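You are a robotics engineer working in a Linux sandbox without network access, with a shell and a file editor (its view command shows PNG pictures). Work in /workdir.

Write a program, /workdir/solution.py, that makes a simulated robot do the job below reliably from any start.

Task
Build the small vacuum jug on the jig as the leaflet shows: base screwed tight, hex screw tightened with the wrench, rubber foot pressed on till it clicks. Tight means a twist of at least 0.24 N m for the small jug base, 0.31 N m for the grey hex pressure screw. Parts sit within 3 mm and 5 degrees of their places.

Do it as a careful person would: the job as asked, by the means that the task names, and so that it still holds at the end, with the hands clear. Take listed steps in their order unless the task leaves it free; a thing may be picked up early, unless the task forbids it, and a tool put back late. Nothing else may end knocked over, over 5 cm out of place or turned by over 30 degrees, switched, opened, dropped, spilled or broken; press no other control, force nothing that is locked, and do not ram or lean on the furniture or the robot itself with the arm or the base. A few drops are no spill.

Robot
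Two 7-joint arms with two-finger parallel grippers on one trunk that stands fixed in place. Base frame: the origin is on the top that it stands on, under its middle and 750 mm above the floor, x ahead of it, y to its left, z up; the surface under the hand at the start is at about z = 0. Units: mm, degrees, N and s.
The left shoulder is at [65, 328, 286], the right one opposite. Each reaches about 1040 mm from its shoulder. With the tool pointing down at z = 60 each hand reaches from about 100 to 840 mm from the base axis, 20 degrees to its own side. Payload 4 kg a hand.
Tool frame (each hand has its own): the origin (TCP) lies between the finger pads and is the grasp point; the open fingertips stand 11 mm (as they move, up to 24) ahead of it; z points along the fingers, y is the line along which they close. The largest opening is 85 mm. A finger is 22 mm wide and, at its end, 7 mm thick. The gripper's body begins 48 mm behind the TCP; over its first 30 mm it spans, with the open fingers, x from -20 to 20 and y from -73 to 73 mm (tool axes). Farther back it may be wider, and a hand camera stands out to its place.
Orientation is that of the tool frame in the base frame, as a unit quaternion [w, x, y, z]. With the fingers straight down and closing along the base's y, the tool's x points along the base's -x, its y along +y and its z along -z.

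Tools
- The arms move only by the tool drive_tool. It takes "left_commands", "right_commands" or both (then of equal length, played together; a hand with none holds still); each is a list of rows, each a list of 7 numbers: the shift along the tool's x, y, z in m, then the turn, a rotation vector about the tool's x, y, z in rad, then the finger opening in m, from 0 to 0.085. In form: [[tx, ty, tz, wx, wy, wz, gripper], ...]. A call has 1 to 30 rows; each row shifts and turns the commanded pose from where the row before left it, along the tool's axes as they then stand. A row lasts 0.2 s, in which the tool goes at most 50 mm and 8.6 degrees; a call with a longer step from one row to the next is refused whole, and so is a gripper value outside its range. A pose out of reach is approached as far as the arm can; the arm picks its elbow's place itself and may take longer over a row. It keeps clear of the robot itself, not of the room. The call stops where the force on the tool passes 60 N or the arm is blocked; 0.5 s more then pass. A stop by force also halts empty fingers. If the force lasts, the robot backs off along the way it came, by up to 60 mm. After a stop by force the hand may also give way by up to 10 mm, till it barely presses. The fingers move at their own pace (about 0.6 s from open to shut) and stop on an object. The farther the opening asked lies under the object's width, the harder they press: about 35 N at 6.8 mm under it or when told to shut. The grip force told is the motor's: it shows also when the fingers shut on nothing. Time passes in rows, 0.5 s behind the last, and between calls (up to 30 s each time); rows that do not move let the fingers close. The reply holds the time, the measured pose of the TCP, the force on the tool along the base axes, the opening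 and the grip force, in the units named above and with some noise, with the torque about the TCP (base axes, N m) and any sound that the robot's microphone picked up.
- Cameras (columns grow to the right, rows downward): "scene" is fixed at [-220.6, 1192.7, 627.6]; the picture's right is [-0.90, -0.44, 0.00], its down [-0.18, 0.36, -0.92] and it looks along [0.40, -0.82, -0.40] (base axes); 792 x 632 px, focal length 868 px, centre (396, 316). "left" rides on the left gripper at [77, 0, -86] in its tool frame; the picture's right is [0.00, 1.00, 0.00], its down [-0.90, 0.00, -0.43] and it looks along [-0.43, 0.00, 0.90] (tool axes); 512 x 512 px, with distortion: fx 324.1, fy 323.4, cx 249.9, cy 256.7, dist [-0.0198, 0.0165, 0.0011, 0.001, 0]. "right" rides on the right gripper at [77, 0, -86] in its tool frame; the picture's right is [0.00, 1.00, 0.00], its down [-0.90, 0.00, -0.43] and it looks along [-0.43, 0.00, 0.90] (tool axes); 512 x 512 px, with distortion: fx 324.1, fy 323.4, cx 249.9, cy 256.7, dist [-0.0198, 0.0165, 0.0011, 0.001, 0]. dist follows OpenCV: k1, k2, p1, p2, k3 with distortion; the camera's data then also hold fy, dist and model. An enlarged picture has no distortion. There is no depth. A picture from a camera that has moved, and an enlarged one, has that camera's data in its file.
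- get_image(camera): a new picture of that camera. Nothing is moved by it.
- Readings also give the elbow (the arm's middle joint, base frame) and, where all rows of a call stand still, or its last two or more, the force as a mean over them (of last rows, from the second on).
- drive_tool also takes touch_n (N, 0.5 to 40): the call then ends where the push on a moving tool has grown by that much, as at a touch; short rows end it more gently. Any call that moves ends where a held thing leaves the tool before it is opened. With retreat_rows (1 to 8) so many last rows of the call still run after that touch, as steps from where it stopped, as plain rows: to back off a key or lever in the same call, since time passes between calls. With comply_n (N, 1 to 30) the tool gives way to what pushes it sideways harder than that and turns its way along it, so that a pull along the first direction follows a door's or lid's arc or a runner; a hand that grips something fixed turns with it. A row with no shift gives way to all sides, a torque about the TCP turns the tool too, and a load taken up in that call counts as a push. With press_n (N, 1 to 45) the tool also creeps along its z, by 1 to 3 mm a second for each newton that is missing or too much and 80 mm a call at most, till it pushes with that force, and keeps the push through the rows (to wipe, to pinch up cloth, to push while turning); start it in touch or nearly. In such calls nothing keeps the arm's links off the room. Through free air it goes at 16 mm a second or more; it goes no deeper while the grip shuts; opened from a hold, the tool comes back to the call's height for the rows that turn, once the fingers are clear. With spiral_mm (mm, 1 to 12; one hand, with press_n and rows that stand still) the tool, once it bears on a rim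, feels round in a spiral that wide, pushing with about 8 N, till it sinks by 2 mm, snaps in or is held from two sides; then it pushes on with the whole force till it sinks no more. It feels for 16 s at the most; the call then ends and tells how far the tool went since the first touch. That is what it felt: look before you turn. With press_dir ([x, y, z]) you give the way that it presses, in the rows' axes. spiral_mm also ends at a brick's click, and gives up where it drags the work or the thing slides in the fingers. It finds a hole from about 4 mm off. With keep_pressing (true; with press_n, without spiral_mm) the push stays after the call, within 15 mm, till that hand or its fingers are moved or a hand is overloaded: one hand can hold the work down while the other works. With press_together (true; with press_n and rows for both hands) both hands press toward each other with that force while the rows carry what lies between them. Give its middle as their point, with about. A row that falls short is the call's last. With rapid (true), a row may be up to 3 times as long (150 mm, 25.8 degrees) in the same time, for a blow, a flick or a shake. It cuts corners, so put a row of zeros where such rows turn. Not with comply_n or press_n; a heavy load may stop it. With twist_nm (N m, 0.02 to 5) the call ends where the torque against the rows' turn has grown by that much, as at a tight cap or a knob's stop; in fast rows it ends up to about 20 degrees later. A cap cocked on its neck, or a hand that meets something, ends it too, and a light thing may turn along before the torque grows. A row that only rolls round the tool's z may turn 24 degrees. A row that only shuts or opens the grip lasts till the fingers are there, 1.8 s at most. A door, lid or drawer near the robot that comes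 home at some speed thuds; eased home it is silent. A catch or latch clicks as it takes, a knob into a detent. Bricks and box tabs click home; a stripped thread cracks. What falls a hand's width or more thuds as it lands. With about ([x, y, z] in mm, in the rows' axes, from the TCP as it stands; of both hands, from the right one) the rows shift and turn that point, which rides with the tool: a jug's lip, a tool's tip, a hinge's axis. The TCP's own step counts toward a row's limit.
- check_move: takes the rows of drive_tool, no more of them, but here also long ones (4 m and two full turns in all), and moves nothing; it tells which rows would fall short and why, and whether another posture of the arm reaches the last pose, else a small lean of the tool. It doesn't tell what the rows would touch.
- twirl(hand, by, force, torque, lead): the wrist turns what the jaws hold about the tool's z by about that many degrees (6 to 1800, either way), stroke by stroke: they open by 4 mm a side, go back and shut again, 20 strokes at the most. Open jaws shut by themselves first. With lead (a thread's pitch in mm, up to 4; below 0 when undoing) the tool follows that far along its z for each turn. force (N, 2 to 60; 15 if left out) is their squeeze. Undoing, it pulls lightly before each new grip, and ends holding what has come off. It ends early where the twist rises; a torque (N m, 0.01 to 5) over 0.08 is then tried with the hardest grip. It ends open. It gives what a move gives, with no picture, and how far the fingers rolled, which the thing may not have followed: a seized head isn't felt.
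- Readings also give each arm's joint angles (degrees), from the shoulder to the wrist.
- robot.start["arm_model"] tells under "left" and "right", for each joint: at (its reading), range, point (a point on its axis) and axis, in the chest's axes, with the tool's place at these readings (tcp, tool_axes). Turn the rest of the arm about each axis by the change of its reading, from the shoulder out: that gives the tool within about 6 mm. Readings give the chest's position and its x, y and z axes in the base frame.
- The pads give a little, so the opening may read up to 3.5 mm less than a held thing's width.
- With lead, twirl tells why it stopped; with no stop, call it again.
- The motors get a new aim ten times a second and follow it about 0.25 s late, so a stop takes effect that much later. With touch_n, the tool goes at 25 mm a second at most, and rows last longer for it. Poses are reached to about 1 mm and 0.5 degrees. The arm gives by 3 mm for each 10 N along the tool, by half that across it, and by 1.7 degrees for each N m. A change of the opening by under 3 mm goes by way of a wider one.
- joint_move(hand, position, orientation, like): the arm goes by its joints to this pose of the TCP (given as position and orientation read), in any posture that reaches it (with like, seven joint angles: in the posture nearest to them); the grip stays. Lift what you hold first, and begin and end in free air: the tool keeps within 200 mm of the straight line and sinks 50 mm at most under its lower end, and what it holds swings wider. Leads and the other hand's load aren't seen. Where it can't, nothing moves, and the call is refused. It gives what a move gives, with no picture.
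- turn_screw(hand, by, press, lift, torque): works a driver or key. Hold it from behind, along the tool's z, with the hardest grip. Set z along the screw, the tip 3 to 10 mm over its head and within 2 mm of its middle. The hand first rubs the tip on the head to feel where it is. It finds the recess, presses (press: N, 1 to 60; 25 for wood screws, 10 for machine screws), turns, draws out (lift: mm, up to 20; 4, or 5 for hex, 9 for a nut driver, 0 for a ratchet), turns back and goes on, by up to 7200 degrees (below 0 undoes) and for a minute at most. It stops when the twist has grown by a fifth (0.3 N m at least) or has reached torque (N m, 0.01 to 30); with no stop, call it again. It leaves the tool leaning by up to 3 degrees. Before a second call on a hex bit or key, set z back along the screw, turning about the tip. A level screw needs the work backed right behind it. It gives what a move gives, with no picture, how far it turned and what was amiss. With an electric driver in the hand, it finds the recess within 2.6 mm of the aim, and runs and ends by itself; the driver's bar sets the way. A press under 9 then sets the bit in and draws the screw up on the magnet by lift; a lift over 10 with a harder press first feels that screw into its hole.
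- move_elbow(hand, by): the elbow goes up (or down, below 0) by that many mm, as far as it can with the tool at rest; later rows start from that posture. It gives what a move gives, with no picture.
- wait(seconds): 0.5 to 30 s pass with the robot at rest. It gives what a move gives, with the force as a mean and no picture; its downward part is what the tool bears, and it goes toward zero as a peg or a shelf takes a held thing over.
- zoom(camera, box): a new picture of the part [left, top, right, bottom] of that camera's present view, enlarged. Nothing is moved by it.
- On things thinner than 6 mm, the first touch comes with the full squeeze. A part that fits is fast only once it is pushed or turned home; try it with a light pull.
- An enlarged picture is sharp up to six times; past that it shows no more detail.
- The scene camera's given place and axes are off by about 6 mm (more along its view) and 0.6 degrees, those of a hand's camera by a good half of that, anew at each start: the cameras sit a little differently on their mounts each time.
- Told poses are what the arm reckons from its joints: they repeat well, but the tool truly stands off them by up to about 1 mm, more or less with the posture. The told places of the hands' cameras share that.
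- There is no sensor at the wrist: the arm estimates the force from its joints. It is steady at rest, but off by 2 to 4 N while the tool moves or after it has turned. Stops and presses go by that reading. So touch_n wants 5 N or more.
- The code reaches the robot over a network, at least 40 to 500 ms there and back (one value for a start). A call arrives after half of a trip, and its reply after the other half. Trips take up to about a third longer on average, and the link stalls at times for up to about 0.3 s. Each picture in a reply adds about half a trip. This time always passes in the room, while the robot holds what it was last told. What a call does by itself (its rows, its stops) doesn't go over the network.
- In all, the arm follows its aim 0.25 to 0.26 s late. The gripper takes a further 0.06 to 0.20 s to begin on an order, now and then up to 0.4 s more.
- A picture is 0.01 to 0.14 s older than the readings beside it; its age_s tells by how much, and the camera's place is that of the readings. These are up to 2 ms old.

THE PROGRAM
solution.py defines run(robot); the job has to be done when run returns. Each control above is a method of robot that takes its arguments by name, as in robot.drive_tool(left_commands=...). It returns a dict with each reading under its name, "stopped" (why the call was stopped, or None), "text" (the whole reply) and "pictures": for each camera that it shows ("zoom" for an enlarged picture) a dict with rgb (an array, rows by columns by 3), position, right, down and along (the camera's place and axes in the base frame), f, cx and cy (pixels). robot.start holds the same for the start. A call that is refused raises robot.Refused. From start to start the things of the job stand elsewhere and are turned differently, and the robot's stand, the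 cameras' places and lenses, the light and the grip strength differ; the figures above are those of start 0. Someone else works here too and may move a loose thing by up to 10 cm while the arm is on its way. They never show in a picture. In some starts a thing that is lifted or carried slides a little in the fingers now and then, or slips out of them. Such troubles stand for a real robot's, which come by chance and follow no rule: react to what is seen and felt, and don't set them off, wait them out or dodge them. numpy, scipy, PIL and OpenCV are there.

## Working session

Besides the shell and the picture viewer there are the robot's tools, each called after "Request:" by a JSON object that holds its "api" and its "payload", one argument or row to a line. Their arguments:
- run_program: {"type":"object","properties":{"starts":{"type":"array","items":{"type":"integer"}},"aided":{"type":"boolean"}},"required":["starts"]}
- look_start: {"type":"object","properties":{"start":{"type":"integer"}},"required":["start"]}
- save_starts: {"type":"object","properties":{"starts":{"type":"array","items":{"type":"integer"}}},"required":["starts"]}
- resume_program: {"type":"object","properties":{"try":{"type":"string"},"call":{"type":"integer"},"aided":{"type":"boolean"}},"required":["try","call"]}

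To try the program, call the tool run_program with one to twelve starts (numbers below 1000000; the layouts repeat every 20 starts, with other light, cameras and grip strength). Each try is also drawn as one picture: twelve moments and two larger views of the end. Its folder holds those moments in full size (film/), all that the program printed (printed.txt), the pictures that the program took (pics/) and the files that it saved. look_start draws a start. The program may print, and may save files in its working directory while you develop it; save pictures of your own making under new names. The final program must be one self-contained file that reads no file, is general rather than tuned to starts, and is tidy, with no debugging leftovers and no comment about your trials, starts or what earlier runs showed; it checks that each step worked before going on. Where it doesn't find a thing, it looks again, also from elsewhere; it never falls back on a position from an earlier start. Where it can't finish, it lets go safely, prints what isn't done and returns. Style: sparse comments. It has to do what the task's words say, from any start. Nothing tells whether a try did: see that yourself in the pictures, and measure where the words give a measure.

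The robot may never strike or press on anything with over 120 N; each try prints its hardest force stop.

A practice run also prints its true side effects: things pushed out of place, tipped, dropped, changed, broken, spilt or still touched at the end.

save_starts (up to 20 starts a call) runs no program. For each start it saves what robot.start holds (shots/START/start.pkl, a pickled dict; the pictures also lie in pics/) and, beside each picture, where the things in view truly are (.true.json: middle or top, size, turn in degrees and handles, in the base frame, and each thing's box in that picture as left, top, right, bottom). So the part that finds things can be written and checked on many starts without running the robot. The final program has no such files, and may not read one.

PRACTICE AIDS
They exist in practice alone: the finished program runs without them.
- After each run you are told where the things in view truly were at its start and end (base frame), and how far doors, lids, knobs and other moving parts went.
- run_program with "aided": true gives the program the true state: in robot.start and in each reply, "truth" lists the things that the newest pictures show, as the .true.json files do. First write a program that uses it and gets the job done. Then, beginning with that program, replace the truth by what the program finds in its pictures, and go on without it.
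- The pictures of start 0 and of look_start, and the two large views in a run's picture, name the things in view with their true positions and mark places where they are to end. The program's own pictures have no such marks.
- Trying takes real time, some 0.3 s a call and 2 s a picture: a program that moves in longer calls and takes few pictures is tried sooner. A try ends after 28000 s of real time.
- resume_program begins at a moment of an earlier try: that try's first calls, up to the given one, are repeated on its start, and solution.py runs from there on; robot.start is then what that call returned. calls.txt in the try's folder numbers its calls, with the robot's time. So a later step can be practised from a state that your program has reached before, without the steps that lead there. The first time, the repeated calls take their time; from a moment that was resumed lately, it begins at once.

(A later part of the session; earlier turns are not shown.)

```bash
cd /workdir && cat mk.sh && wc -l src/*.py && cat src/e_job.py
```

```text
#!/bin/bash
cd /workdir; cat src/*.py > solution.py; [ "$1" = final ] || cat dev/shim.py >> solution.py; python3 -m pyflakes solution.py 2>/dev/null | grep -v redefinition; python3 -c "import solution"; wc -l solution.py
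  102 src/a_geo.py
  106 src/b_shapes.py
  290 src/c_vision.py
  245 src/d_arm.py
  635 src/e_job.py
 1378 total
# The job

@dataclass
class Part:
    width: float  # between the pads
    hold: float  # height of the fingertips over its bottom
    height: float
    radius: float
    entry: float  # height of its bottom where it meets the jug
    seat: float  # height of its bottom once it is set down
    slack: float  # if it stops more than this over its seat, it has caught on something
    mate: str = None  # the part that it is centred on
    feel: tuple = None  # opening and height at which the fingertips can rest on it
    pitch: float = 0.0
    thread: float = 0.0  # how far it sinks when screwed home
    tight: float = 0.0  # N m


PARTS = {
    "shell": Part(71.5, 79, 106, 64, 124, 10, 5),
    "ring": Part(42.9, -1, 6, 22, 127, 120.5, 2),
    "liner": Part(56.5, 90, 132, 29, 124, 29, 5, feel=(22, 125)),
    "cushion": Part(42.9, 2, 15, 22, 161, 152, 3, feel=(8, 15.5)),
    "base": Part(51.5, 55, 75, 36, 167, 112, 2.2, "shell", (42, 75.5), pitch=3, thread=6, tight=0.24),
    "screw": Part(27.3, 12.5, 22, 16, 181, 171, 2.2, "base", (6, 22.5), pitch=2, thread=4.4),
    "wrench": Part(36.2, 32, 72, 35, 192, 175.5, 5, "screw", tight=0.31),
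    "foot": Part(58, 2, 22, 29, 189, 174, 3, "base", (20, 22.2)),
}
# Grips on a part that lies, and on one that is upside down: place on its axis, depth of the fingertips past it, width.
WAISTS = {"shell": [(98, 11, 71.5)], "ring": [(3, 5, 42.9)], "liner": [(100, 9, 56.5)], "cushion": [(5, 11, 42.9)],
          "base": [(69, 9, 51.5), (11, 11, 71.4)], "screw": [(16.5, 4, 30.8)],
          "wrench": [(46, 5, 36.2), (16, 10, 42.4)], "foot": [(11, 11, 58)]}
SWINGS = [(0, 0)] + [(2, angle) for angle in range(-51, 52, 6)]
WORST_COST = 130
PECKS = lattice(*[np.linspace(-3, 3, 25)] * 2)


@dataclass
class Move:
    cost: float = WORST_COST
    arm: Arm = None
    grip: np.ndarray = None  # the part's pose in the tool
    target: np.ndarray = None


def grasp(name, pose, yaw, lean=0.0):
    """The tool's pose for holding an upright part."""
    part = PARTS[name]
    slant = np.sin(np.radians(lean))
    hold = max(part.hold, 1.5 - pose[2, 3]) + 11 * abs(slant) * (1 - abs(slant))
    return shift(*placed(pose, [0, 0, hold])) @ pointing(yaw, lean) @ shift(-11 * slant, 0, -fingertip(part.width))


def waist(name, pose):
    return WAISTS[name][-1 if tilt_of(pose) > 120 else 0]


def waist_grasp(name, pose, yaw, lean):
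    """The tool's pose for holding a fallen part, with the fingertips short of the end that they point to."""
    station, depth, width = waist(name, pose)
    across, _, along = pose[:3, 2] @ pointing(yaw, lean)[:3, :3]
    margin = 2.5 + depth * abs(along) + 11 * abs(across)
    station = min(station, PARTS[name].height - margin) if along > 0 else max(station, margin)
    return shift(*placed(pose, [0, 0, station])) @ pointing(yaw, lean) @ shift(z=depth - fingertip(width))


def grasps(name, pose):
    if not upright(pose):
        yaw, step = (heading(pose[:, 2]), 180) if sideways(pose) else (yaw_of(pose) + 90, SHAPES[name].period or 30)
        leans = (-60, -52, -45, -38, -30, -16, 0, 16, 25, 35)
        tools = [waist_grasp(name, pose, yaw + k, lean) for k in range(0, 360, step) for lean in leans]
        if name == "wrench" and tilt_of(pose) < 120:
            # A finger fits between its socket and its bar only if it slants little.
            return [tool for tool in tools if abs(tool[:, 2] @ pose[:, 2]) < 0.56]
        return tools
    turns = {"shell": [a + b for a in (-90, 90) for b in range(-40, 41, 10)], "screw": range(0, 360, 60),
             "wrench": (0, 180)}.get(name, range(0, 360, 15))
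    leans = (0, 10, 20, -10, -20) if name == "wrench" else (0, 10, 20, 28, 35, -15)
    return [grasp(name, pose, yaw_of(pose) + k, lean) for k in turns for lean in leans]


def body(name, pose):
    return placed(pose, np.vstack(SHAPES[name].solids + SHAPES[name].rims))


def tip_height(tool, name):
    return placed(tool, lattice((-11, 11), [0], [fingertip(PARTS[name].width)]))[:, 2].min()


def raised(tool, name, pose, gap):
    """The tool lifted till its fingertips are a gap over the part."""
    return shift(z=body(name, pose)[:, 2].max() + gap - tip_height(tool, name)) @ tool


class Job:
    def __init__(self, robot):
        self.setbacks = (Trouble, robot.Refused)
        self.arms = [Arm(robot, side) for side in SHOULDERS]
        self.things = {}
        self.sources = defaultdict(list)  # poses on the bench that each part was taken from
        self.doubts = defaultdict(list)  # poses at which each part could not be taken
        self.last_seen = {}
        self.blocked = []
        self.clutter = np.zeros((0, 3))
        self.skyline = 135
        self.held = self.grip = None

    def use(self, arm):
        if arm is not self.arm or abs(arm.joints[2]) > 50:
            self.arm.park()
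        self.arm = arm
        return arm

    # Finding things

    def survey(self):
        self.things.clear()
        for arm in self.arms:
            arm.unfold()
        sweeps = [self.use(arm).sweep() for arm in self.arms]
        views = sum(sweeps, [])
        self.map_bench(views)
        if not self.spot("jig", views):
            self.search("jig")
        for arm, sweep in zip(self.arms[::-1], sweeps[::-1]):
            self.measure_jig(self.use(arm), sweep)
        for name in ("cushion", "base", "shell", "foot", "screw", "ring", "wrench", "liner"):
            if not self.spot(name, views, fallen=False):
                self.spot(name, views)
        self.map_bench(views)

    def map_bench(self, views):
        self.clutter, fence = surroundings(views)
        for name in set(self.things) - {"ring"}:
            self.clutter = self.clutter[depth_within(body(name, self.things[name]), self.clutter) < -12]
        for arm in self.arms:
            arm.clutter, arm.fence = self.clutter, fence

    def measure_jig(self, arm, sweep):
        post, views = origin(self.things["jig"]), list(sweep)
        for roll, height, back in ((-110, 300, 30), (-35, 215, 45), (35, 300, 10), (110, 215, 45)):
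            arm.travel(shift(*post[:2], height) @ pointing(arm.facing(post) + roll) @ shift(-back), self.skyline, 80)
            views.append(arm.look(post + [0, 0, 30], 105))
        arm.mount, arm.jig = calibrate(views, self.things["jig"])
        arm.cast = colour_cast(views[-4:], arm.jig)
        for view in sweep:
            view.recolour(arm.cast)
        self.things["jig"] = arm.jig

    def sightings(self, name, views, near, radius, strictness, fallen=True):
        """The poses that a thing may have, best first, within the radius and where nothing else is known to stand."""
        close = radius < 50
        free = (norm((BENCH - near)[:, :2], axis=1) < radius).reshape(len(BENCH_X), -1).astype(np.uint8)
        taken = [placed(pose, solid) for other, pose in self.things.items() for solid in SHAPES[other].solids]
        taken += [point + lattice((-7, 7), (-7, 7), [0]) for point in self.clutter if abs(point[2]) > 80 and name in PARTS]
        for points in [] if close else taken:
            cells = (points[:, 1::-1] - [BENCH_Y[0], BENCH_X[0]]) / 4
            cv2.fillConvexPoly(free, cv2.convexHull(cells.round().astype(np.int32)), 0)
        found = [(score * 0.8 ** sum(alike(pose, doubted) for doubted in self.doubts[name]), pose)
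                 for stance in stances(name) if fallen or upright(stance[0])
                 for score, pose in candidates(views, name, BENCH[free.ravel() > 0], stance, close)
                 if score > strictness * SHAPES[name].least]
        return [pose for _, pose in sorted(found, key=lambda pair: -pair[0])]

    def spot(self, name, views, near=(0, 0, 0), radius=np.inf, strictness=1.0, fallen=True):
        for pose in self.sightings(name, views, near, radius, strictness, fallen)[:1]:
            self.things[name] = pose
        return name in self.things

    def forget(self, name):
        self.last_seen[name] = self.things.pop(name)

    def look_around(self, point, radius):
        return self.use(min(self.arms, key=lambda arm: norm(point - arm.shoulder))).look_around(point, radius)

    def outlooks(self, name):
        """Views of where a thing was last, then of the whole bench from ever more places."""
        if name in self.last_seen:
            last = origin(self.last_seen[name]) * [1, 1, 0]
            yield self.look_around(last, 500), last, 340
        views = []
        for bearings, distance, height in ((range(-75, 70, 35), 330, 380), (range(-120, 130, 40), 180, 430)):
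            for arm in self.arms:
                views += self.use(arm).sweep(bearings, distance=distance, height=height)
            yield views, (0, 0, 0), np.inf

    def search(self, name):
        """Looks for a thing, and examines what may be it more closely."""
        solids, examined = SHAPES[name].solids, []
        radius = np.ptp(np.vstack(solids), axis=0).max() / 2 + 35
        for count, outlook in enumerate(self.outlooks(name), 1):
            for glimpse in self.sightings(name, *outlook, strictness=0.3):
                middle = placed(glimpse, solids[0]).mean(0)
                if len(examined) < 3 * count and all(norm((middle - other)[:2]) > 25 for other in examined):
                    examined.append(middle)
                    if self.spot(name, self.look_around(middle, radius), middle, 35, strictness=0.9):
                        return
            if count == 1 and self.sources[name] and self.seen_askew(name):
                return
        raise Trouble(f"the {name} is nowhere to be seen")

    def seen_askew(self, name):
        part = PARTS[name]
        seat = shift(*origin(self.things["jig"])[:2], part.seat) @ turn(z=yaw_of(self.last_seen[name]))
        pose, score = fit_askew(self.look_around(placed(seat, [0, 0, part.height]), part.radius + 35), name, seat)
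        if score > 0.15:
            self.things[name] = pose
        return name in self.things

    def still_there(self, name):
        """A part found by a search needs a lower score; if it lies, a poor view does not replace the search's fit."""
        if name not in self.last_seen:
            return self.sight(name)
        if not sideways(self.things[name]):
            return self.sight(name, least=0.12)
        return self.measure(name) > 0.08

    def measure(self, name, reach=6, doubt=0, least=0.17):
        """Fits a thing from close by and returns the score; a fit that scores enough is kept."""
        part, pose = PARTS[name], self.things[name]
        view = self.arm.look(placed(pose, [0, 0, 0.65 * part.height]), max(part.radius, 0.5 * part.height) + 15)
        pose, score = refit([view], name, pose, reach, doubt)
        if score > least:
            self.things[name] = pose
        return score

    def sight(self, name, reach=6, doubt=0, least=0.17):
        return self.measure(name, reach, doubt, least) > least

    def obstacles(self, name):
        others = [body(other, pose) for other, pose in self.things.items() if other != name]
        points = np.vstack([ROBOT, self.clutter, self.arm.fence, *others])
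        points = points[np.argsort(-points[:, 2])]
        return points[np.unique((points[:, :2] / 4).round(), axis=0, return_index=True)[1]]

    # Picking up and carrying

    def cost(self, arm, name, pose, tool, obstacles):
        """How awkward and how tight it is to hold a part at a pose. What a raised part rests on is no obstacle."""
        part = PARTS[name]
        aloft = shift(z=self.skyline + part.hold + 45 - tool[2, 3]) @ tool
        strain = (arm.strain(tool) + arm.strain(aloft)) / 2
        if strain == np.inf:
            return strain
        apart = norm(obstacles[:, :2] - origin(pose)[:2], axis=1)
        near = obstacles[(apart < 470) & (apart > (60 if upright(pose) and pose[2, 3] > 5 else 0))]
        return strain + (max(14 - clearance(tool, min(part.width + 14, WIDE_OPEN), near), 0) / 3) ** 2

    def plan(self, name, pose, targets, obstacles, limit=WORST_COST):
        """The easiest move that takes a part from a pose to one of an arm's targets."""
        picks = []
        for arm, tool in product(self.arms, grasps(name, pose)):
            failures = sum(arm is other and norm(step_between(tool, tried)) < 25 for other, tried in self.blocked)
            picks.append((self.cost(arm, name, pose, tool, obstacles) + 20 * failures, arm, tool))
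        best = Move(limit)
        for cost, arm, tool in sorted(picks, key=lambda pick: pick[0]):
            hand = inv(pose) @ tool
            for target in targets[arm] if cost < best.cost else []:
                total = cost + self.cost(arm, name, target, target @ hand, obstacles) + norm(origin(target - pose)) / 200
                if total < best.cost:
                    best = Move(total, arm, inv(hand), target)
        return best

    def free_places(self, obstacles, rest):
        """A few roomy places on the bench within easy reach of each arm, each as a stance turned every way."""
        places = lattice(range(160, 570, 20), range(-560, 620, 20))
        room = np.array([norm(obstacles[:, :2] - place, axis=1).min() for place in places])
        for arm, distance in product(self.arms, (320, 420, 540)):
            merit = np.minimum(room, 140) - abs(norm(places - arm.shoulder[:2], axis=1) - distance) / 5
            yield [shift(*places[merit.argmax()]) @ turn(z=yaw) @ rest for yaw in range(0, 360, 30)]

    def route(self, name, targets):
        """The next move, and whether it is the last: a part may first go to a free place to be righted or regripped."""
        pose, obstacles = self.things[name], self.obstacles(name)
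        best = direct = self.plan(name, pose, targets, obstacles) if upright(pose) else Move()
        spins = [0] if upright(pose) or sideways(pose) else range(0, 360, SHAPES[name].period or 30)
        handy = []
        for rest, _, period in stances(name)[:1 if upright(pose) else None]:
            if best.cost < 30:
                break
            for spots in self.free_places(obstacles, rest):
                for group in [[spot] for spot in spots] if period else [spots]:
                    if self.plan(name, group[0], targets, obstacles, 23).arm:
                        handy += [spot @ turn(z=spin) for spot in group for spin in (spins if sideways(rest) else [0])]
            targets = dict.fromkeys(self.arms, list(handy))
            move = self.plan(name, pose, targets, obstacles, best.cost - 15)
            best = move if move.arm else best
        return best, best is direct

    def pick(self, name, targets):
        """Takes a part from wherever it has got to; returns the target chosen for it."""
< truncated lines 302-334 >
...seen_in_place(name)):
            self.forget(name)

    def take(self, name, grip):
        arm, part, pose = self.arm, PARTS[name], self.things[name]
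        tool = pose @ inv(grip)
        width = part.width if upright(pose) else waist(name, pose)[2]
        arm.jaws = min(width + 14, WIDE_OPEN)
        arm.reach(tool, [raised(tool, name, pose, 8)], pace=5, touch_n=7)
        arm.close_on(width)
        self.held, self.grip = name, inv(arm.tool) @ pose
        self.grip[1, 3] = 0
        if not self.over_jig(pose):
            self.sources[name].append(pose)
        arm.rise(arm.tool[2, 3] + 25, pace=7)

    def check_grip(self, slips):
        arm, name, part = self.arm, self.held, PARTS[self.held]
        pose = arm.tool @ self.grip
        view = arm.look(placed(pose, [0, 0, 0.65 * part.height]), max(part.radius + 20, 0.45 * part.height))
        pose, score = fit_held(view, name, pose, arm.tool, slips)
        if score < (0.12 if name in self.last_seen else 0.17):
            raise Trouble(f"the {name} has shifted in the fingers")
        self.grip = inv(arm.tool) @ pose

    def carry(self, pose):
        """Brings the held part to a pose, over everything that stands on the bench."""
        goal = pose @ inv(self.grip)
        hang = max(tool[2, 3] - body(self.held, tool @ self.grip)[:, 2].min() for tool in (self.arm.tool, goal))
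        self.arm.travel(goal, self.skyline, 25 + max(hang, 30), 60 if self.held == "wrench" else BERTH)

    def release(self):
        arm, name = self.arm, self.held
        self.things[name], self.held = arm.tool @ self.grip, None
        arm.let_go()
        if name == "wrench" and tilt_of(arm.tool) < 130:
            # Its bar may rest on the slanting fingers.
            arm.drive([shift(z=-5) @ arm.tool], pace=5)
        arm.drive([arm.tool @ shift(z=-50)], pace=15)
        arm.rise(raised(arm.tool, name, self.things[name], 20)[2, 3], pace=15)

    def set_down(self, pose):
        arm, name = self.arm, self.held
        self.carry(shift(z=45 if upright(self.sources[name][-1]) else 80) @ pose)
        if upright(pose) and not upright(self.sources[name][-1]) and PARTS[name].height >= 75:
            self.check_grip(SWINGS)
            swung = tilt_of(arm.tool @ self.grip) > 6
            if swung and self.cost(arm, name, pose, pose @ inv(self.grip), self.obstacles(name)) > 50:
                raise Trouble(f"the {name} has swung too far in the fingers")
            arm.reach(shift(z=35) @ pose @ inv(self.grip), spin=4)
        for pace in (2.5, 1):
            arm.drive([shift(z=-12) @ pose @ inv(self.grip)], pace=pace, touch_n=5)
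        self.release()
        self.things[name] = pose

    # Work on the jig

    def over_jig(self, pose):
        return norm((origin(pose) - origin(self.things["jig"]))[:2]) < 20

    def seats(self, name, arm):
        """The poses in which an arm may set a part on the jig."""
        period = {"shell": 360, "wrench": 60}.get(name, 20)
        yaw = yaw_of(self.things["screw"] if name == "wrench" else arm.jig)
        return [shift(*origin(arm.jig)[:2], PARTS[name].seat) @ turn(z=yaw + k) for k in range(0, 360, period)]

    def aim(self, target):
        """Holds the part beside the jug, looks at both and returns the target centred on the mating part."""
        name, part = self.held, PARTS[self.held]
        aside = [0, 0, 0] if part.mate is None else [35, 50, 0] if name == "wrench" else [part.radius + 25, 0, 0]
        aside = placed(turn(z=yaw_of(target @ inv(self.grip))), aside)
        self.carry(shift(*aside[:2], part.entry - part.seat + 30) @ target)
        self.check_grip([(depth, 0) for depth in (0, -4, -8, -12, *np.arange(3, part.height - part.hold, 4))])
        if part.mate is None or not self.sight(part.mate, 3):
            return target
        spin = wrap(yaw_of(self.things["screw"]) - yaw_of(target), 60) if name == "wrench" else 0
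        return nudged(target, [*(origin(self.things[part.mate]) - origin(target))[:2], 0, 0, 0, spin])

    def lower(self, target):
        """Feels the held part down onto its seat, trying the likeliest spot nearby wherever it catches."""
        arm, part = self.arm, PARTS[self.held]
        seated = target @ inv(self.grip)
        gap = (arm.tool @ self.grip)[2, 3] - part.seat - 5
        odds = np.exp(-0.4 * norm(PECKS, axis=1) ** 2)
        arm.reach(shift(z=gap + 5) @ seated, pace=15)
        for count in range(10):
            goal = shift(*PECKS[odds.argmax()]) @ seated
            arm.drive([shift(z=gap + 3) @ goal], pace=5)
            if not (gap > 25 and arm.drive([shift(z=20) @ goal], pace=4, touch_n=6)):
                arm.drive([shift(z=-12) @ goal], pace=1.5, touch_n=5)
            *touched, gap = origin(arm.tool @ self.grip) - origin(target)
            # A small gap that stays may only mean that the part has slid in the fingers.
            if gap < part.slack + 0.4 * count:
                return True
            odds *= 0.05 + 0.95 * ramp(norm(PECKS - touched, axis=1), 0.4, 1.1)
            arm.drive([shift(z=5) @ arm.tool], pace=5)
        return False

    def hover(self, target):
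        """Holds the ring round the post's tip, or a little higher where the fingers would else be inside the shell."""
        tool = target @ inv(self.grip)
        lift = max(PARTS["shell"].seat + PARTS["shell"].height + 2 - tip_height(tool, "ring"), 0)
        if lift < 8:
            self.arm.reach(shift(z=lift) @ tool, pace=3, touch_n=6)
        return lift < 8

    def ring_shows(self):
        """Down in the shell, the ring is brighter than the jig's plate that shows beyond it through the spout."""
        spots = placed(self.arm.jig, lattice((-17, -23.2), range(-4, 5), [29])[:, [1, 0, 2]])
        view = self.arm.look(spots.mean(0), 60)
        ring, plate = np.median(view.sample(cv2.blur(view.rgb.mean(2), (5, 5)), view.project(spots.reshape(2, -1, 3))), 1)
        return plate < 0.7 * ring

    def seen_in_place(self, name):
        """Looks down on the jug, from several sides if need be."""
        arm, part, post = self.arm, PARTS[name], origin(self.arm.jig)
        self.things[name] = shift(*post[:2], part.seat) @ turn(z=yaw_of(self.things[name]))
        top = max(self.skyline, part.seat + part.height)
        over, back = (placed(arm.jig, [0, -22, 0]), 77) if name == "ring" else (post, 55)
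        arm.jaws = WIDE_OPEN
        for roll in (np.clip(arm.polar(arm.tool)[3], -100, 100), 60, -60):
            arm.travel(shift(*over[:2], top + 50) @ pointing(arm.facing(post) + roll) @ shift(-back), top, 50)
            if self.ring_shows() if name == "ring" else self.sight(name, 3, 30 if SHAPES[name].period else 0, 0.12):
                return True
        return False

    def feel_height(self, name):
        """Rests the fingertips on a part on the jig and returns the height of its bottom."""
        arm, pose = self.arm, self.things[name]
        opening, rest = PARTS[name].feel
        top = placed(pose, [0, 0, rest + fingertip(opening)])
        tool = shift(*top) @ pointing(arm.facing(top) + np.clip(arm.polar(arm.tool)[3], -100, 100))
        arm.set_jaws(opening)
        arm.travel(shift(z=25) @ tool, self.skyline, 45)
        for _ in range(2):
            if arm.tool[2, 3] > top[2] + 1.5:
                arm.drive([shift(z=-9) @ tool], pace=1.5, touch_n=5)
        return pose[2, 3] + arm.tool[2, 3] - top[2]

    def put_on(self, name):
        part, lower = PARTS[name], self.hover if name == "ring" else self.lower
        target = self.pick(name, {arm: self.seats(name, arm) for arm in self.arms})
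        try:
            if not any(lower(self.aim(target)) for _ in range(2)):
                raise Trouble(f"the {name} does not go into its place")
            self.release()
        except Lost:
            if not self.over_jig(self.arm.tool @ self.grip):
                raise
            self.release()
        if not self.seen_in_place(name):
            raise Trouble(f"the {name} is not to be seen in its place")
        if part.feel:
            self.things[name][2, 3] = self.feel_height(name)
        if abs(self.things[name][2, 3] - part.seat) > part.slack:
            raise Trouble(f"the {name} does not sit at its height")
        if name != "wrench":
            self.skyline = max(self.skyline, part.seat + part.height)

    def stroke(self, name):
        """Takes a fresh grip and turns a part clockwise; returns the twist that it ended with."""
        arm, part, pose = self.arm, PARTS[name], self.things[name]
        period, yaw = SHAPES[name].period, arm.facing(origin(pose)) + 120
        spare = (yaw - yaw_of(pose)) % period if period else 0
        tool = grasp(name, pose, yaw - spare)
        above = raised(tool, name, pose, 12)
        arm.rise(above[2, 3], pace=20)
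        arm.jaws = part.width + 14
        arm.roll_to(tool)
        arm.reach(tool, [above], pace=5, touch_n=7)
        arm.close_on(part.width)
        idle, lean_in = arm.twist, 1.2 if part.pitch else 0
        angles = np.linspace(0, 240 - spare, int((240 - spare) / 7) + 2)[1:]
        if arm.drive([nudged(tool, [0, 0, -lean_in - part.pitch * angle / 360, 0, 0, -angle]) for angle in angles],
                     twist_nm=0.5):
            # The arm slackens after a stop, so the twist is built up again in small steps.
            for _ in range(18):
                if arm.twist - idle < part.tight + 0.35:
                    arm.drive([arm.tool @ turn(z=2.5)])
        turned = wrap(yaw_of(tool) - yaw_of(arm.tool) - 120) + 120
        self.things[name] = nudged(pose, [0, 0, -part.pitch * turned / 360, 0, 0, -turned])
        self.things[name][2, 3] = max(self.things[name][2, 3], part.seat - part.thread)
        loaded = arm.steady_twist()
        arm.let_go()
        twist = loaded - arm.steady_twist()
        arm.rise(above[2, 3] + 20, pace=20)
        if period and not self.sight(name, 2, period // 2):
            raise Trouble(f"the {name} is out of sight")
        return twist

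    def tighten(self, name):
        """Turns till two strokes have ended with enough twist, as a single reading may be too high."""
        firm = 0
        for _ in range(20):
            firm += self.stroke(name) > PARTS[name].tight + 0.07
            if firm == 2:
                return
        raise Trouble(f"turning the {name} meets too little resistance")

    def check_home(self, name):
        part = PARTS[name]
        self.things[name][2, 3] = part.seat - part.thread
        if self.feel_height(name) > part.seat - part.thread + 2:
            raise Trouble(f"the {name} is tight before it is home")

    # The leaflet's steps

    def place_shell(self):
        self.put_on("shell")
        views = self.arm.look_around(placed(self.things["shell"], [0, 0, 50]), 100)
        self.things["shell"], _ = refit(views, "shell", self.things["shell"], 3, 180)
        if abs(wrap(yaw_of(self.things["shell"]) - yaw_of(self.arm.jig))) > 8:
            raise Trouble("the handle is not between the pins")

    def screw_base(self):
        self.tighten("base")
        self.check_home("base")

    def remove_wrench(self):
        """A wrench that falls off the jug on its way back is left lying till the jug is built."""
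        if "wrench" not in self.things:
            with suppress(Trouble):
                self.search("wrench")
        if "wrench" in self.things and self.over_jig(self.things["wrench"]):
            self.return_wrench()

    def return_wrench(self):
        home = next(filter(upright, self.sources["wrench"]))
        if "wrench" not in self.things or not alike(self.things["wrench"], home):
            self.set_down(self.pick("wrench", dict.fromkeys(self.arms, [home])))
            if not self.sight("wrench"):
                self.forget("wrench")
                raise Trouble("the wrench does not stand in its place")

    def press_foot(self):
        arm = self.arm
        for force in (20, 35):
            self.feel_height("foot")
            arm.drive([arm.tool] * 8, press_n=force)
            arm.rise(arm.tool[2, 3] + 25, pace=10)
            if "snap" in arm.heard:
                return
        raise Trouble("the foot does not click")

    def steps(self):
        return [("finding the jig", self.survey),
                ("shell on the jig", self.place_shell),
                ("seal ring in the shell", partial(self.put_on, "ring")),
                ("liner in the shell", partial(self.put_on, "liner")),
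                ("cushion on the liner", partial(self.put_on, "cushion")),
                ("base on the shell", partial(self.put_on, "base")),
                ("base screwed tight", self.screw_base),
                ("screw in the base", partial(self.put_on, "screw")),
                ("screw started", partial(self.stroke, "screw")),
                ("wrench on the screw", partial(self.put_on, "wrench")),
                ("screw tightened", partial(self.tighten, "wrench")),
                ("wrench off the screw", self.remove_wrench),
                ("screw checked", partial(self.check_home, "screw")),
                ("foot on the base", partial(self.put_on, "foot")),
                ("foot pressed home", self.press_foot),
                ("wrench put back", self.return_wrench)]

    def resting_place(self, name):
        """Where the held part came from, unless that was a peg."""
        if name != "ring":
            return self.sources[name][-1]
        obstacles = self.obstacles(name)
        spots = sum(self.free_places(obstacles, np.eye(4)), [])
        return min(spots, key=lambda spot: self.cost(self.arm, name, spot, spot @ inv(self.grip), obstacles))

    def free_hand(self):
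        """Puts a held part down; it is looked for afresh, like a lost one."""
        name = self.held
        if name and self.arm.load_width:
            with suppress(Lost):
                self.set_down(self.resting_place(name))
        if self.held:
            self.release()
        if name:
            self.lose_track(name)

    def insist(self, step):
        """Repeats a step that fails; a slip says little against trying once more."""
        patience = 20
        while True:
            try:
                return step()
            except self.setbacks as setback:
                patience -= 1 if isinstance(setback, Lost) else 4
                if patience <= 0:
                    raise
                print(f"Trying again: {setback}.")
                self.free_hand()

    def build(self):
        steps = self.steps()
        try:
            while steps:
                self.insist(steps[0][1])
                steps.pop(0)
            print("The jug is built.")
        except self.setbacks as setback:
            print(f"Stopped: {setback}. Not done: {', '.join(label for label, _ in steps)}.")
        with suppress(*self.setbacks):
            self.free_hand()
        with suppress(*self.setbacks):
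            self.arm.park()


def run(robot):
    Job(robot).build()
```

```bash
cd /workdir && cat dev/lg.sh; ls runs | tail -10; tail -150 runs/047_start278/log.txt | cut -c1-200
```

```text
#!/bin/bash
# lg.sh RUN FROM_PATTERN N [grep -v pattern]
sed -n "/$2/,\$p" /workdir/runs/$1/log.txt | grep -v "${4:-EXC pick\|EXC set_down\|EXC reach\|picked\|freed\|None$}" | sed -E "s/ +/ /g; s/F \[[^]]*\] Mz [-0-9.]+ //; s/hand out of reach, approached as far as the arm can: row [0-9]+ //; s/\(1 is at the shoulder\)//; s/([0-9])\.[0-9]([] ,])/\1\2/g" | cut -c1-200 | head -$3
046_start270
046_start271
047_start272
047_start273
047_start274
047_start275
047_start276
047_start277
047_start278
047_start279
[621 1529s]    ! ['r4: touch'] [269.5, -75.4, 37.0] F [-0.1, -1.0, -1.8] Mz -0.02 op 36.9 Twre[265, -85, 20] y-30 t95 z-5
[623 1532s]  set [ 247.6 -116.1   23.8] y60.0 t95 ['Twre[265, -85, 20] y-30 t95 z-4']
[630 1541s]   spot wrench 340 [ 247.3 -114.0   23.8] y60.7 t95 ['14t95', '14t95', '13t95', '4t150'] Twre[265, -85, 20] y-30 t95 z-4 # 33
[636 1552s]   spot wrench 35 [ 247.6 -114.1   23.8] y60.3 t95 ['15t95', '14t95', '14t95', '4t150'] Twre[265, -85, 20] y-30 t95 z-4 # 34
[636 1552s]   plan wrench None
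[636 1552s]   plan wrench 0.4 right pick [ 50.6 331.1  37.3   9.7   0.0] place [ 50.5 329.5  37.3   9.6   0.0] [ 247.6 -116.1   23.8] y60.0 t95
[643 1588s]  took wrench op 36.9 [ 41  29 -12 126  13  26  -3] Twre[266, -84, 46] y-30 t95 z21
[648 1604s]    ! ['r4: touch'] [270.8, -77.4, 36.9] F [-0.2, 0.6, -2.2] Mz -0.05 op 36.9 Twre[266, -87, 20] y-30 t95 z-4
[649 1605s]    ! ['r4: touch'] [270.9, -77.4, 36.9] F [-0.5, 0.4, -3.0] Mz 0.0 op 36.9 Twre[266, -87, 20] y-30 t95 z-4
[651 1608s]  set [ 247.6 -116.1   23.8] y60.0 t95 ['Twre[266, -87, 20] y-30 t95 z-4']
[659 1618s]   spot wrench 340 [ 248.5 -116.2   23.8] y60.9 t95 ['13t95', '13t95', '13t95', '4t150'] Twre[266, -87, 20] y-30 t95 z-4 # 35
[666 1631s]   spot wrench 35 [ 249.5 -116.2   23.8] y60.7 t95 ['13t95', '13t95', '13t95', '4t150'] Twre[266, -87, 20] y-30 t95 z-4 # 36
[666 1631s]   plan wrench 91.1 left pick [-38.6 388.6  34.1  99.3  35.0] place [ -41.5  578.1   54.7 -111.9  -60.0] [ 240.0 -180.0    0.0] y-60.0 t0
[666 1631s]   plan wrench 0.5 right pick [ 50.1 330.6  37.3  10.6   0.0] place [ 53.6 326.9  37.2   6.7   0.0] [ 247.6 -116.1   23.8] y60.0 t95
[673 1666s]  took wrench op 36.9 [ 42  29 -11 127  12  25  -3] Twre[268, -86, 45] y-30 t95 z21
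[678 1683s]    ! ['r3: touch'] [270.8, -76.3, 36.9] F [-0.7, 2.0, -3.1] Mz -0.03 op 36.9 Twre[267, -86, 20] y-30 t95 z-10
[679 1684s]    ! ['r4: touch'] [270.7, -76.3, 36.9] F [0.3, 0.4, -2.8] Mz -0.02 op 36.9 Twre[267, -86, 20] y-30 t95 z-10
[681 1687s]  set [ 247.6 -116.1   23.8] y60.0 t95 ['Twre[268, -87, 20] y-30 t95 z-4']
[688 1696s]   spot wrench 340 [ 250.7 -116.4   23.8] y60.9 t95 ['14t95', '14t95', '13t95', '4t150'] Twre[268, -87, 20] y-30 t95 z-4 # 37
[696 1711s]   spot wrench 35 [ 250.8 -116.4   23.8] y60.7 t95 ['14t95', '14t95', '8t95', '4t150'] Twre[268, -87, 20] y-30 t95 z-4 # 38
[696 1711s]   plan wrench 100.9 left pick [-38.5 389.7  34.1  99.2  35.0] place [ -41.3  574.7   54.7 -111.3  -60.0] [ 240.0 -180.0    0.0] y-60.0 t0
[696 1711s]   plan wrench 0.5 right pick [ 50.0 331.3  37.3  10.8   0.0] place [ 52.8 327.4  37.2   7.4   0.0] [ 247.6 -116.1   23.8] y60.0 t95
[701 1741s]     ! ['r16: touch'] [274.0, -76.4, 42.3] F [-1.1, -0.1, 1.4] Mz 0.01 op 50.4 
[701 1741s]   EXC reach  Blocked('the right hand did not get where it was sent') 
[701 1741s]  EXC take ('wrench',) Blocked('the right hand did not get where it was sent') 
[701 1741s] EXC pick ('wrench',) Trouble('the wrench could not be picked up') 
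[701 1741s] freed
[708 1750s]   spot wrench 340 [ 250.1 -117.5   23.8] y61.7 t95 ['13t95', '13t95', '13t95', '5t150'] Twre[268, -87, 20] y-30 t95 z-4 # 39
[715 1764s]   spot wrench 35 [ 251.0 -116.3   23.8] y60.8 t95 ['14t95', '14t95', '8t95', '4t150'] Twre[268, -87, 20] y-30 t95 z-4 # 40
[715 1764s]   plan wrench 95.7 left pick [-38.5 389.5  34.1  99.3  35.0] place [ -41.4  576.5   54.7 -111.6  -60.0] [ 240.0 -180.0    0.0] y-60.0 t0
[715 1764s]   plan wrench 1.5 left pick [-62.3 458.9  37.3 -56.9   0.0] place [-63.8 443.5  37.2 -55.9  -0.0] [ 247.6 -116.1   23.8] y60.0 t95
[723 1808s]  took wrench op 36.9 [ 37  46 -41 102  40  48  22] Twre[268, -87, 45] y-30 t95 z21
[728 1825s]    ! ['r5: touch'] [269.2, -76.6, 37.4] F [-0.5, -0.1, -3.1] Mz -0.07 op 36.9 Twre[266, -86, 20] y-29 t95 z-9
[729 1826s]    ! ['r4: touch'] [269.2, -76.6, 37.4] F [0.1, -0.7, -2.8] Mz 0.03 op 36.9 Twre[266, -86, 20] y-29 t95 z-9
[731 1829s]  set [ 247.6 -116.1   23.8] y60.0 t95 ['Twre[267, -87, 20] y-29 t95 z-4']
[741 1846s]   spot wrench 340 [ 249.5 -116.3   23.8] y61.3 t95 ['14t95', '14t95', '14t95', '4t150'] Twre[267, -87, 20] y-29 t95 z-4 # 41
[747 1858s]   spot wrench 35 [ 249.7 -116.1   23.8] y61.2 t95 ['14t95', '13t95', '12t95', '4t150'] Twre[267, -87, 20] y-29 t95 z-4 # 42
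[747 1858s]   plan wrench 96.1 left pick [-38.6 387.0  34.1  99.8  35.0] place [ -41.4  576.4   54.7 -111.6  -60.0] [ 240.0 -180.0    0.0] y-60.0 t0
[747 1858s]   plan wrench 1.4 left pick [-62.4 457.9  37.3 -56.4   0.0] place [-63.8 443.6  37.2 -56.0  -0.0] [ 247.6 -116.1   23.8] y60.0 t95
[755 1905s]  took wrench op 36.9 [ 37  46 -41 102  40  47  22] Twre[267, -86, 45] y-30 t95 z21
[761 1922s]    ! ['r4: touch'] [270.8, -75.3, 37.8] F [1.9, 0.8, -3.0] Mz 0.03 op 36.9 Twre[267, -85, 20] y-30 t95 z-9
[762 1923s]    ! ['r4: touch'] [270.8, -75.3, 37.8] F [0.1, 0.0, -2.6] Mz 0.02 op 36.9 Twre[267, -85, 20] y-30 t95 z-9
[764 1926s]  set [ 247.6 -116.1   23.8] y60.0 t95 ['Twre[268, -86, 20] y-30 t95 z-4']
[774 1943s]   spot wrench 340 [ 250.5 -116.3   23.8] y61.2 t95 ['13t95', '13t95', '13t95', '4t150'] Twre[268, -86, 20] y-30 t95 z-4 # 43
[780 1955s]   spot wrench 35 [ 250.6 -115.2   23.8] y60.8 t95 ['11t95', '11t95', '10t95', '3t0'] Twre[268, -86, 20] y-30 t95 z-4 # 44
[780 1955s]   plan wrench 44.2 left pick [-38.4 388.6  34.1  99.2  35.0] place [ -42.2  596.3   54.7 -115.1  -60.0] [ 240.0 -180.0    0.0] y-60.0 t0
[780 1955s]   plan wrench 1.3 left pick [-62.3 457.7  37.3 -56.9   0.0] place [-65.7 423.3  37.1 -53.7  -0.0] [ 247.6 -116.1   23.8] y60.0 t95
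[789 1999s]  took wrench op 36.9 [ 37  46 -40 102  39  47  24] Twre[269, -85, 45] y-30 t95 z20
[794 2016s]    ! ['r4: touch'] [268.3, -76.1, 37.7] F [-1.2, 1.2, -2.7] Mz -0.03 op 36.9 Twre[265, -87, 21] y-30 t94 z-14
[795 2017s]    ! ['r3: touch'] [268.3, -75.9, 37.8] F [-0.5, 0.3, -2.5] Mz -0.05 op 36.9 Twre[265, -86, 21] y-30 t94 z-15
[797 2019s]  set [ 247.6 -116.1   23.8] y60.0 t95 ['Twre[268, -87, 20] y-30 t95 z-4']
[806 2035s]   spot wrench 340 [ 250.9 -118.1   23.8] y61.9 t95 ['12t95', '12t95', '12t95', '4t150'] Twre[268, -87, 20] y-30 t95 z-4 # 45
[812 2048s]   spot wrench 35 [ 250.8 -116.7   23.8] y60.9 t95 ['13t95', '13t95', '12t95', '4t150'] Twre[268, -87, 20] y-30 t95 z-4 # 46
[812 2048s]   plan wrench 96.7 left pick [-38.6 389.5  34.1  99.4  35.0] place [ -41.4  576.2   54.7 -111.5  -60.0] [ 240.0 -180.0    0.0] y-60.0 t0
[812 2048s]   plan wrench 1.5 left pick [-62.3 459.2  37.3 -56.8   0.0] place [-63.8 443.8  37.2 -56.0  -0.0] [ 247.6 -116.1   23.8] y60.0 t95
[821 2093s]  took wrench op 36.9 [ 38  46 -39 101  38  47  24] Twre[267, -87, 45] y-30 t95 z21
[827 2110s]    ! ['r4: touch'] [271.7, -76.4, 37.3] F [0.6, -0.6, -2.3] Mz -0.03 op 36.9 Twre[268, -86, 20] y-30 t95 z-9
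[828 2111s]    ! ['r4: touch'] [270.9, -76.6, 37.6] F [0.0, 0.7, -3.1] Mz 0.06 op 36.9 Twre[267, -86, 20] y-30 t95 z-9
[830 2114s]  set [ 247.6 -116.1   23.8] y60.0 t95 ['Twre[268, -86, 20] y-30 t95 z-4']
[839 2130s]   spot wrench 340 [ 251.2 -116.9   23.8] y61.7 t95 ['13t95', '13t95', '13t95', '4t0'] Twre[268, -86, 20] y-30 t95 z-4 # 47
[846 2144s]   spot wrench 35 [ 251.4 -115.8   23.8] y61.1 t95 ['13t95', '13t95', '12t95', '4t150'] Twre[268, -86, 20] y-30 t95 z-4 # 48
[846 2144s]   plan wrench 73.4 left pick [-38.4 388.6  34.1  99.5  35.0] place [ -41.7  584.4   54.7 -113.0  -60.0] [ 240.0 -180.0    0.0] y-60.0 t0
[846 2144s]   plan wrench 1.4 left pick [-62.2 458.5  37.3 -56.7   0.0] place [-64.5 435.4  37.2 -55.1  -0.0] [ 247.6 -116.1   23.8] y60.0 t95
[854 2189s]  took wrench op 36.9 [ 39  45 -37 102  36  46  26] Twre[267, -87, 45] y-30 t95 z20
[859 2206s]    ! ['r4: touch'] [270.0, -75.4, 37.6] F [-0.3, -0.2, -3.4] Mz -0.04 op 36.9 Twre[267, -86, 21] y-29 t95 z-12
[860 2207s]    ! ['r4: touch'] [269.4, -76.0, 37.6] F [0.1, -0.4, -2.6] Mz 0.08 op 36.9 Twre[266, -86, 21] y-29 t95 z-12
[862 2209s]  set [ 247.6 -116.1   23.8] y60.0 t95 ['Twre[267, -87, 20] y-30 t95 z-4']
[871 2225s]   spot wrench 340 [ 250.1 -117.4   23.8] y61.9 t95 ['13t95', '13t95', '13t95', '4t150'] Twre[267, -87, 20] y-30 t95 z-4 # 49
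[877 2238s]   spot wrench 35 [ 250.4 -116.3   23.8] y61.0 t95 ['14t95', '14t95', '14t95', '4t150'] Twre[267, -87, 20] y-30 t95 z-4 # 50
[877 2238s]   plan wrench 103.7 left pick [-38.6 388.2  34.1  99.6  35.0] place [ -41.3  573.7   54.7 -111.1  -60.0] [ 240.0 -180.0    0.0] y-60.0 t0
[877 2238s]   plan wrench 1.5 left pick [-62.4 458.5  37.3 -56.6   0.0] place [-63.5 446.3  37.2 -56.2  -0.0] [ 247.6 -116.1   23.8] y60.0 t95
[886 2281s]  took wrench op 36.9 [ 39  45 -36 101  35  46  27] Twre[266, -86, 44] y-30 t95 z20
[891 2298s]    ! ['r4: touch'] [270.1, -77.0, 37.3] F [-0.8, -0.1, -2.0] Mz 0.05 op 36.9 Twre[267, -85, 20] y-30 t95 z-8
[892 2300s]    ! ['r5: touch'] [270.0, -77.1, 37.2] F [-0.1, -0.4, -2.7] Mz 0.03 op 36.9 Twre[267, -85, 20] y-30 t95 z-8
[894 2302s]  set [ 247.6 -116.1   23.8] y60.0 t95 ['Twre[270, -87, 21] y-30 t95 z-13']
[903 2318s]   spot wrench 340 [ 252.0 -116.5   23.8] y61.4 t95 ['15t95', '14t95', '14t95', '5t150'] Twre[270, -87, 21] y-30 t95 z-13 # 51
[910 2332s]   spot wrench 35 [ 252.4 -116.2   23.8] y60.8 t95 ['15t95', '15t95', '15t95', '3t150'] Twre[270, -87, 21] y-30 t95 z-13 # 52
[910 2332s]   plan wrench 57.9 left pick [-38.4 390.6  34.1  99.1  35.0] place [ -42.0  590.5   54.7 -114.1  -60.0] [ 240.0 -180.0    0.0] y-60.0 t0
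[910 2332s]   plan wrench 1.4 left pick [-62.1 459.4  37.3 -57.1   0.0] place [-65.1 429.2  37.2 -54.4  -0.0] [ 247.6 -116.1   23.8] y60.0 t95
[918 2378s]  took wrench op 36.9 [ 39  45 -36 101  36  46  26] Twre[269, -86, 46] y-29 t95 z21
[923 2394s]    ! ['r4: touch'] [271.0, -75.2, 37.1] F [-0.2, 0.0, -3.5] Mz -0.03 op 36.9 Twre[268, -86, 21] y-29 t95 z-13
[924 2396s]    ! ['r4: touch'] [271.0, -75.3, 37.1] F [0.2, 0.0, -2.4] Mz 0.07 op 36.9 Twre[268, -86, 21] y-29 t95 z-13
[926 2398s]  set [ 247.6 -116.1   23.8] y60.0 t95 ['Twre[269, -86, 20] y-30 t95 z-4']
[935 2415s]   spot wrench 340 [ 252.2 -116.1   23.8] y61.1 t95 ['13t95', '13t95', '13t95', '5t150'] Twre[269, -86, 20] y-30 t95 z-4 # 53
[941 2427s]   spot wrench 35 [ 252.6 -116.1   23.8] y61.0 t95 ['13t95', '13t95', '13t95', '4t150'] Twre[269, -86, 20] y-30 t95 z-4 # 54
[941 2427s]   plan wrench 90.9 left pick [-38.4 389.8  34.1  99.4  35.0] place [ -41.5  578.2   54.7 -111.9  -60.0] [ 240.0 -180.0    0.0] y-60.0 t0
[941 2427s]   plan wrench 1.4 left pick [-62.1 459.4  37.3 -56.9   0.0] place [-64.0 441.7  37.2 -55.8  -0.0] [ 247.6 -116.1   23.8] y60.0 t95
[950 2470s]  took wrench op 36.9 [ 40  44 -35 101  34  46  28] Twre[269, -87, 45] y-30 t95 z21
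[955 2487s]    ! ['r4: touch'] [269.4, -78.2, 38.0] F [0.6, -0.9, -3.1] Mz -0.1 op 36.9 Twre[265, -88, 20] y-30 t95 z-9
[956 2489s]    ! ['r4: touch'] [269.9, -78.0, 38.0] F [-0.2, -0.7, -2.8] Mz 0.07 op 36.9 Twre[266, -88, 20] y-30 t95 z-9
[958 2492s]  set [ 247.6 -116.1   23.8] y60.0 t95 ['Twre[267, -88, 20] y-30 t95 z-4']
[966 2507s]   spot wrench 340 [ 249.4 -117.6   23.8] y60.7 t95 ['14t95', '14t95', '13t95', '4t150'] Twre[267, -88, 20] y-30 t95 z-4 # 55
[973 2520s]   spot wrench 35 [ 250.2 -117.7   23.8] y60.8 t95 ['13t95', '13t95', '12t95', '4t150'] Twre[267, -88, 20] y-30 t95 z-4 # 56
[973 2520s]   plan wrench 57.8 left pick [-38.7 389.8  34.1  99.5  35.0] place [ -42.0  590.3   54.7 -114.0  -60.0] [ 240.0 -180.0    0.0] y-60.0 t0
[973 2520s]   plan wrench 1.4 left pick [-62.5 459.7  37.3 -56.7   0.0] place [-65.1 429.3  37.2 -54.4  -0.0] [ 247.6 -116.1   23.8] y60.0 t95
[981 2563s]  took wrench op 37.2 [ 41  44 -34 101  34  45  27] Twre[268, -89, 45] y-30 t95 z21
[986 2579s]    ! ['r4: touch'] [270.0, -76.5, 37.4] F [-0.8, 0.4, -2.8] Mz -0.01 op 36.9 Twre[267, -86, 21] y-30 t95 z-14
[987 2581s]    ! ['r4: touch'] [270.0, -76.6, 37.4] F [-0.3, 0.0, -3.0] Mz -0.06 op 36.9 Twre[267, -87, 21] y-30 t95 z-14
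[989 2584s]  set [ 247.6 -116.1   23.8] y60.0 t95 ['Twre[269, -88, 20] y-30 t95 z-4']
[999 2600s]   spot wrench 340 [ 251.5 -116.9   23.8] y61.0 t95 ['14t95', '14t95', '14t95', '4t150'] Twre[269, -88, 20] y-30 t95 z-4 # 57
[1005 2614s]   spot wrench 35 [ 252.1 -117.1   23.8] y61.0 t95 ['13t95', '12t95', '12t95', '4t150'] Twre[269, -88, 20] y-30 t95 z-4 # 58
[1005 2614s]   plan wrench 66.8 left pick [-38.5 390.3  34.1  99.5  35.0] place [ -41.8  586.8   54.7 -113.4  -60.0] [ 240.0 -180.0    0.0] y-60.0 t0
[1005 2614s]   plan wrench 1.4 left pick [-62.2 460.0  37.3 -56.8   0.0] place [-64.7 432.9  37.2 -54.8  -0.0] [ 247.6 -116.1   23.8] y60.0 t95
[1006 2614s]    Traceback (most recent call last):
  File "solution.py", line 1495, in run
    try: _run(_Robot(robot))
         ~~~~^^^^^^^^^^^^^^^
  File "solution.py", line 1525, in _run
    _run0(robot);_G.notes=[x for x in _G.notes if not x.startswith(('slide','search','h'))];_G.strokes=[]
    ~~~~~^^^^^^^
  File "solution.py", line 1378, in run
    Job(robot).build()
    ~~~~~~~~~~~~~~~~^^
  File "solution.py", line 1366, in build
    self.insist(steps[0][1])
    ~~~~~~~~~~~^^^^^^^^^^^^^
  File "solution.py", line 1354, in insist
    return step()
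  File "solution.py", line 1209, in put_on
    target = self.pick(name, {arm: self.seats(name, arm) for arm in self.arms})
  File "solution.py", line 1435, in g
    try: r=f(s,*a,**k)
           ~^^^^^^^^^^
  File "solution.py", line 1045, in pick
    self.use(move.arm).jaws = WIDE_OPEN
    ~~~~~~~~^^^^^^^^^^
  File "solution.py", line 854, in use
    self.arm.park()
    ~~~~~~~~~~~~~^^
  File "solution.py", line 723, in park
    self.travel(self.lookout(30), 250, 40)
    ~~~~~~~~~~~^^^^^^^^^^^^^^^^^^^^^^^^^^^
  File "solution.py", line 662, in travel
    self.reach(above, path)
    ~~~~~~~~~~^^^^^^^^^^^^^
  File "solution.py", line 1435, in g
    try: r=f(s,*a,**k)
           ~^^^^^^^^^^
  File "solution.py", line 634, in reach
    stopped = self.drive([*path, goal], **options)
  File "solution.py", line 1435, in g
    try: r=f(s,*a,**k)
           ~^^^^^^^^^^
  File "solution.py", line 623, in drive
    reply = self.robot.drive_tool(**{f"{self.side}_commands": rows[first:first + 30]}, **options)
  File "solution.py", line 1416, in f
    if _tm.process_time()-_G.t0>700: raise RuntimeError('cpu')
                                     ^^^^^^^^^^^^^^^^^^^^^^^^^
RuntimeError: cpu
```

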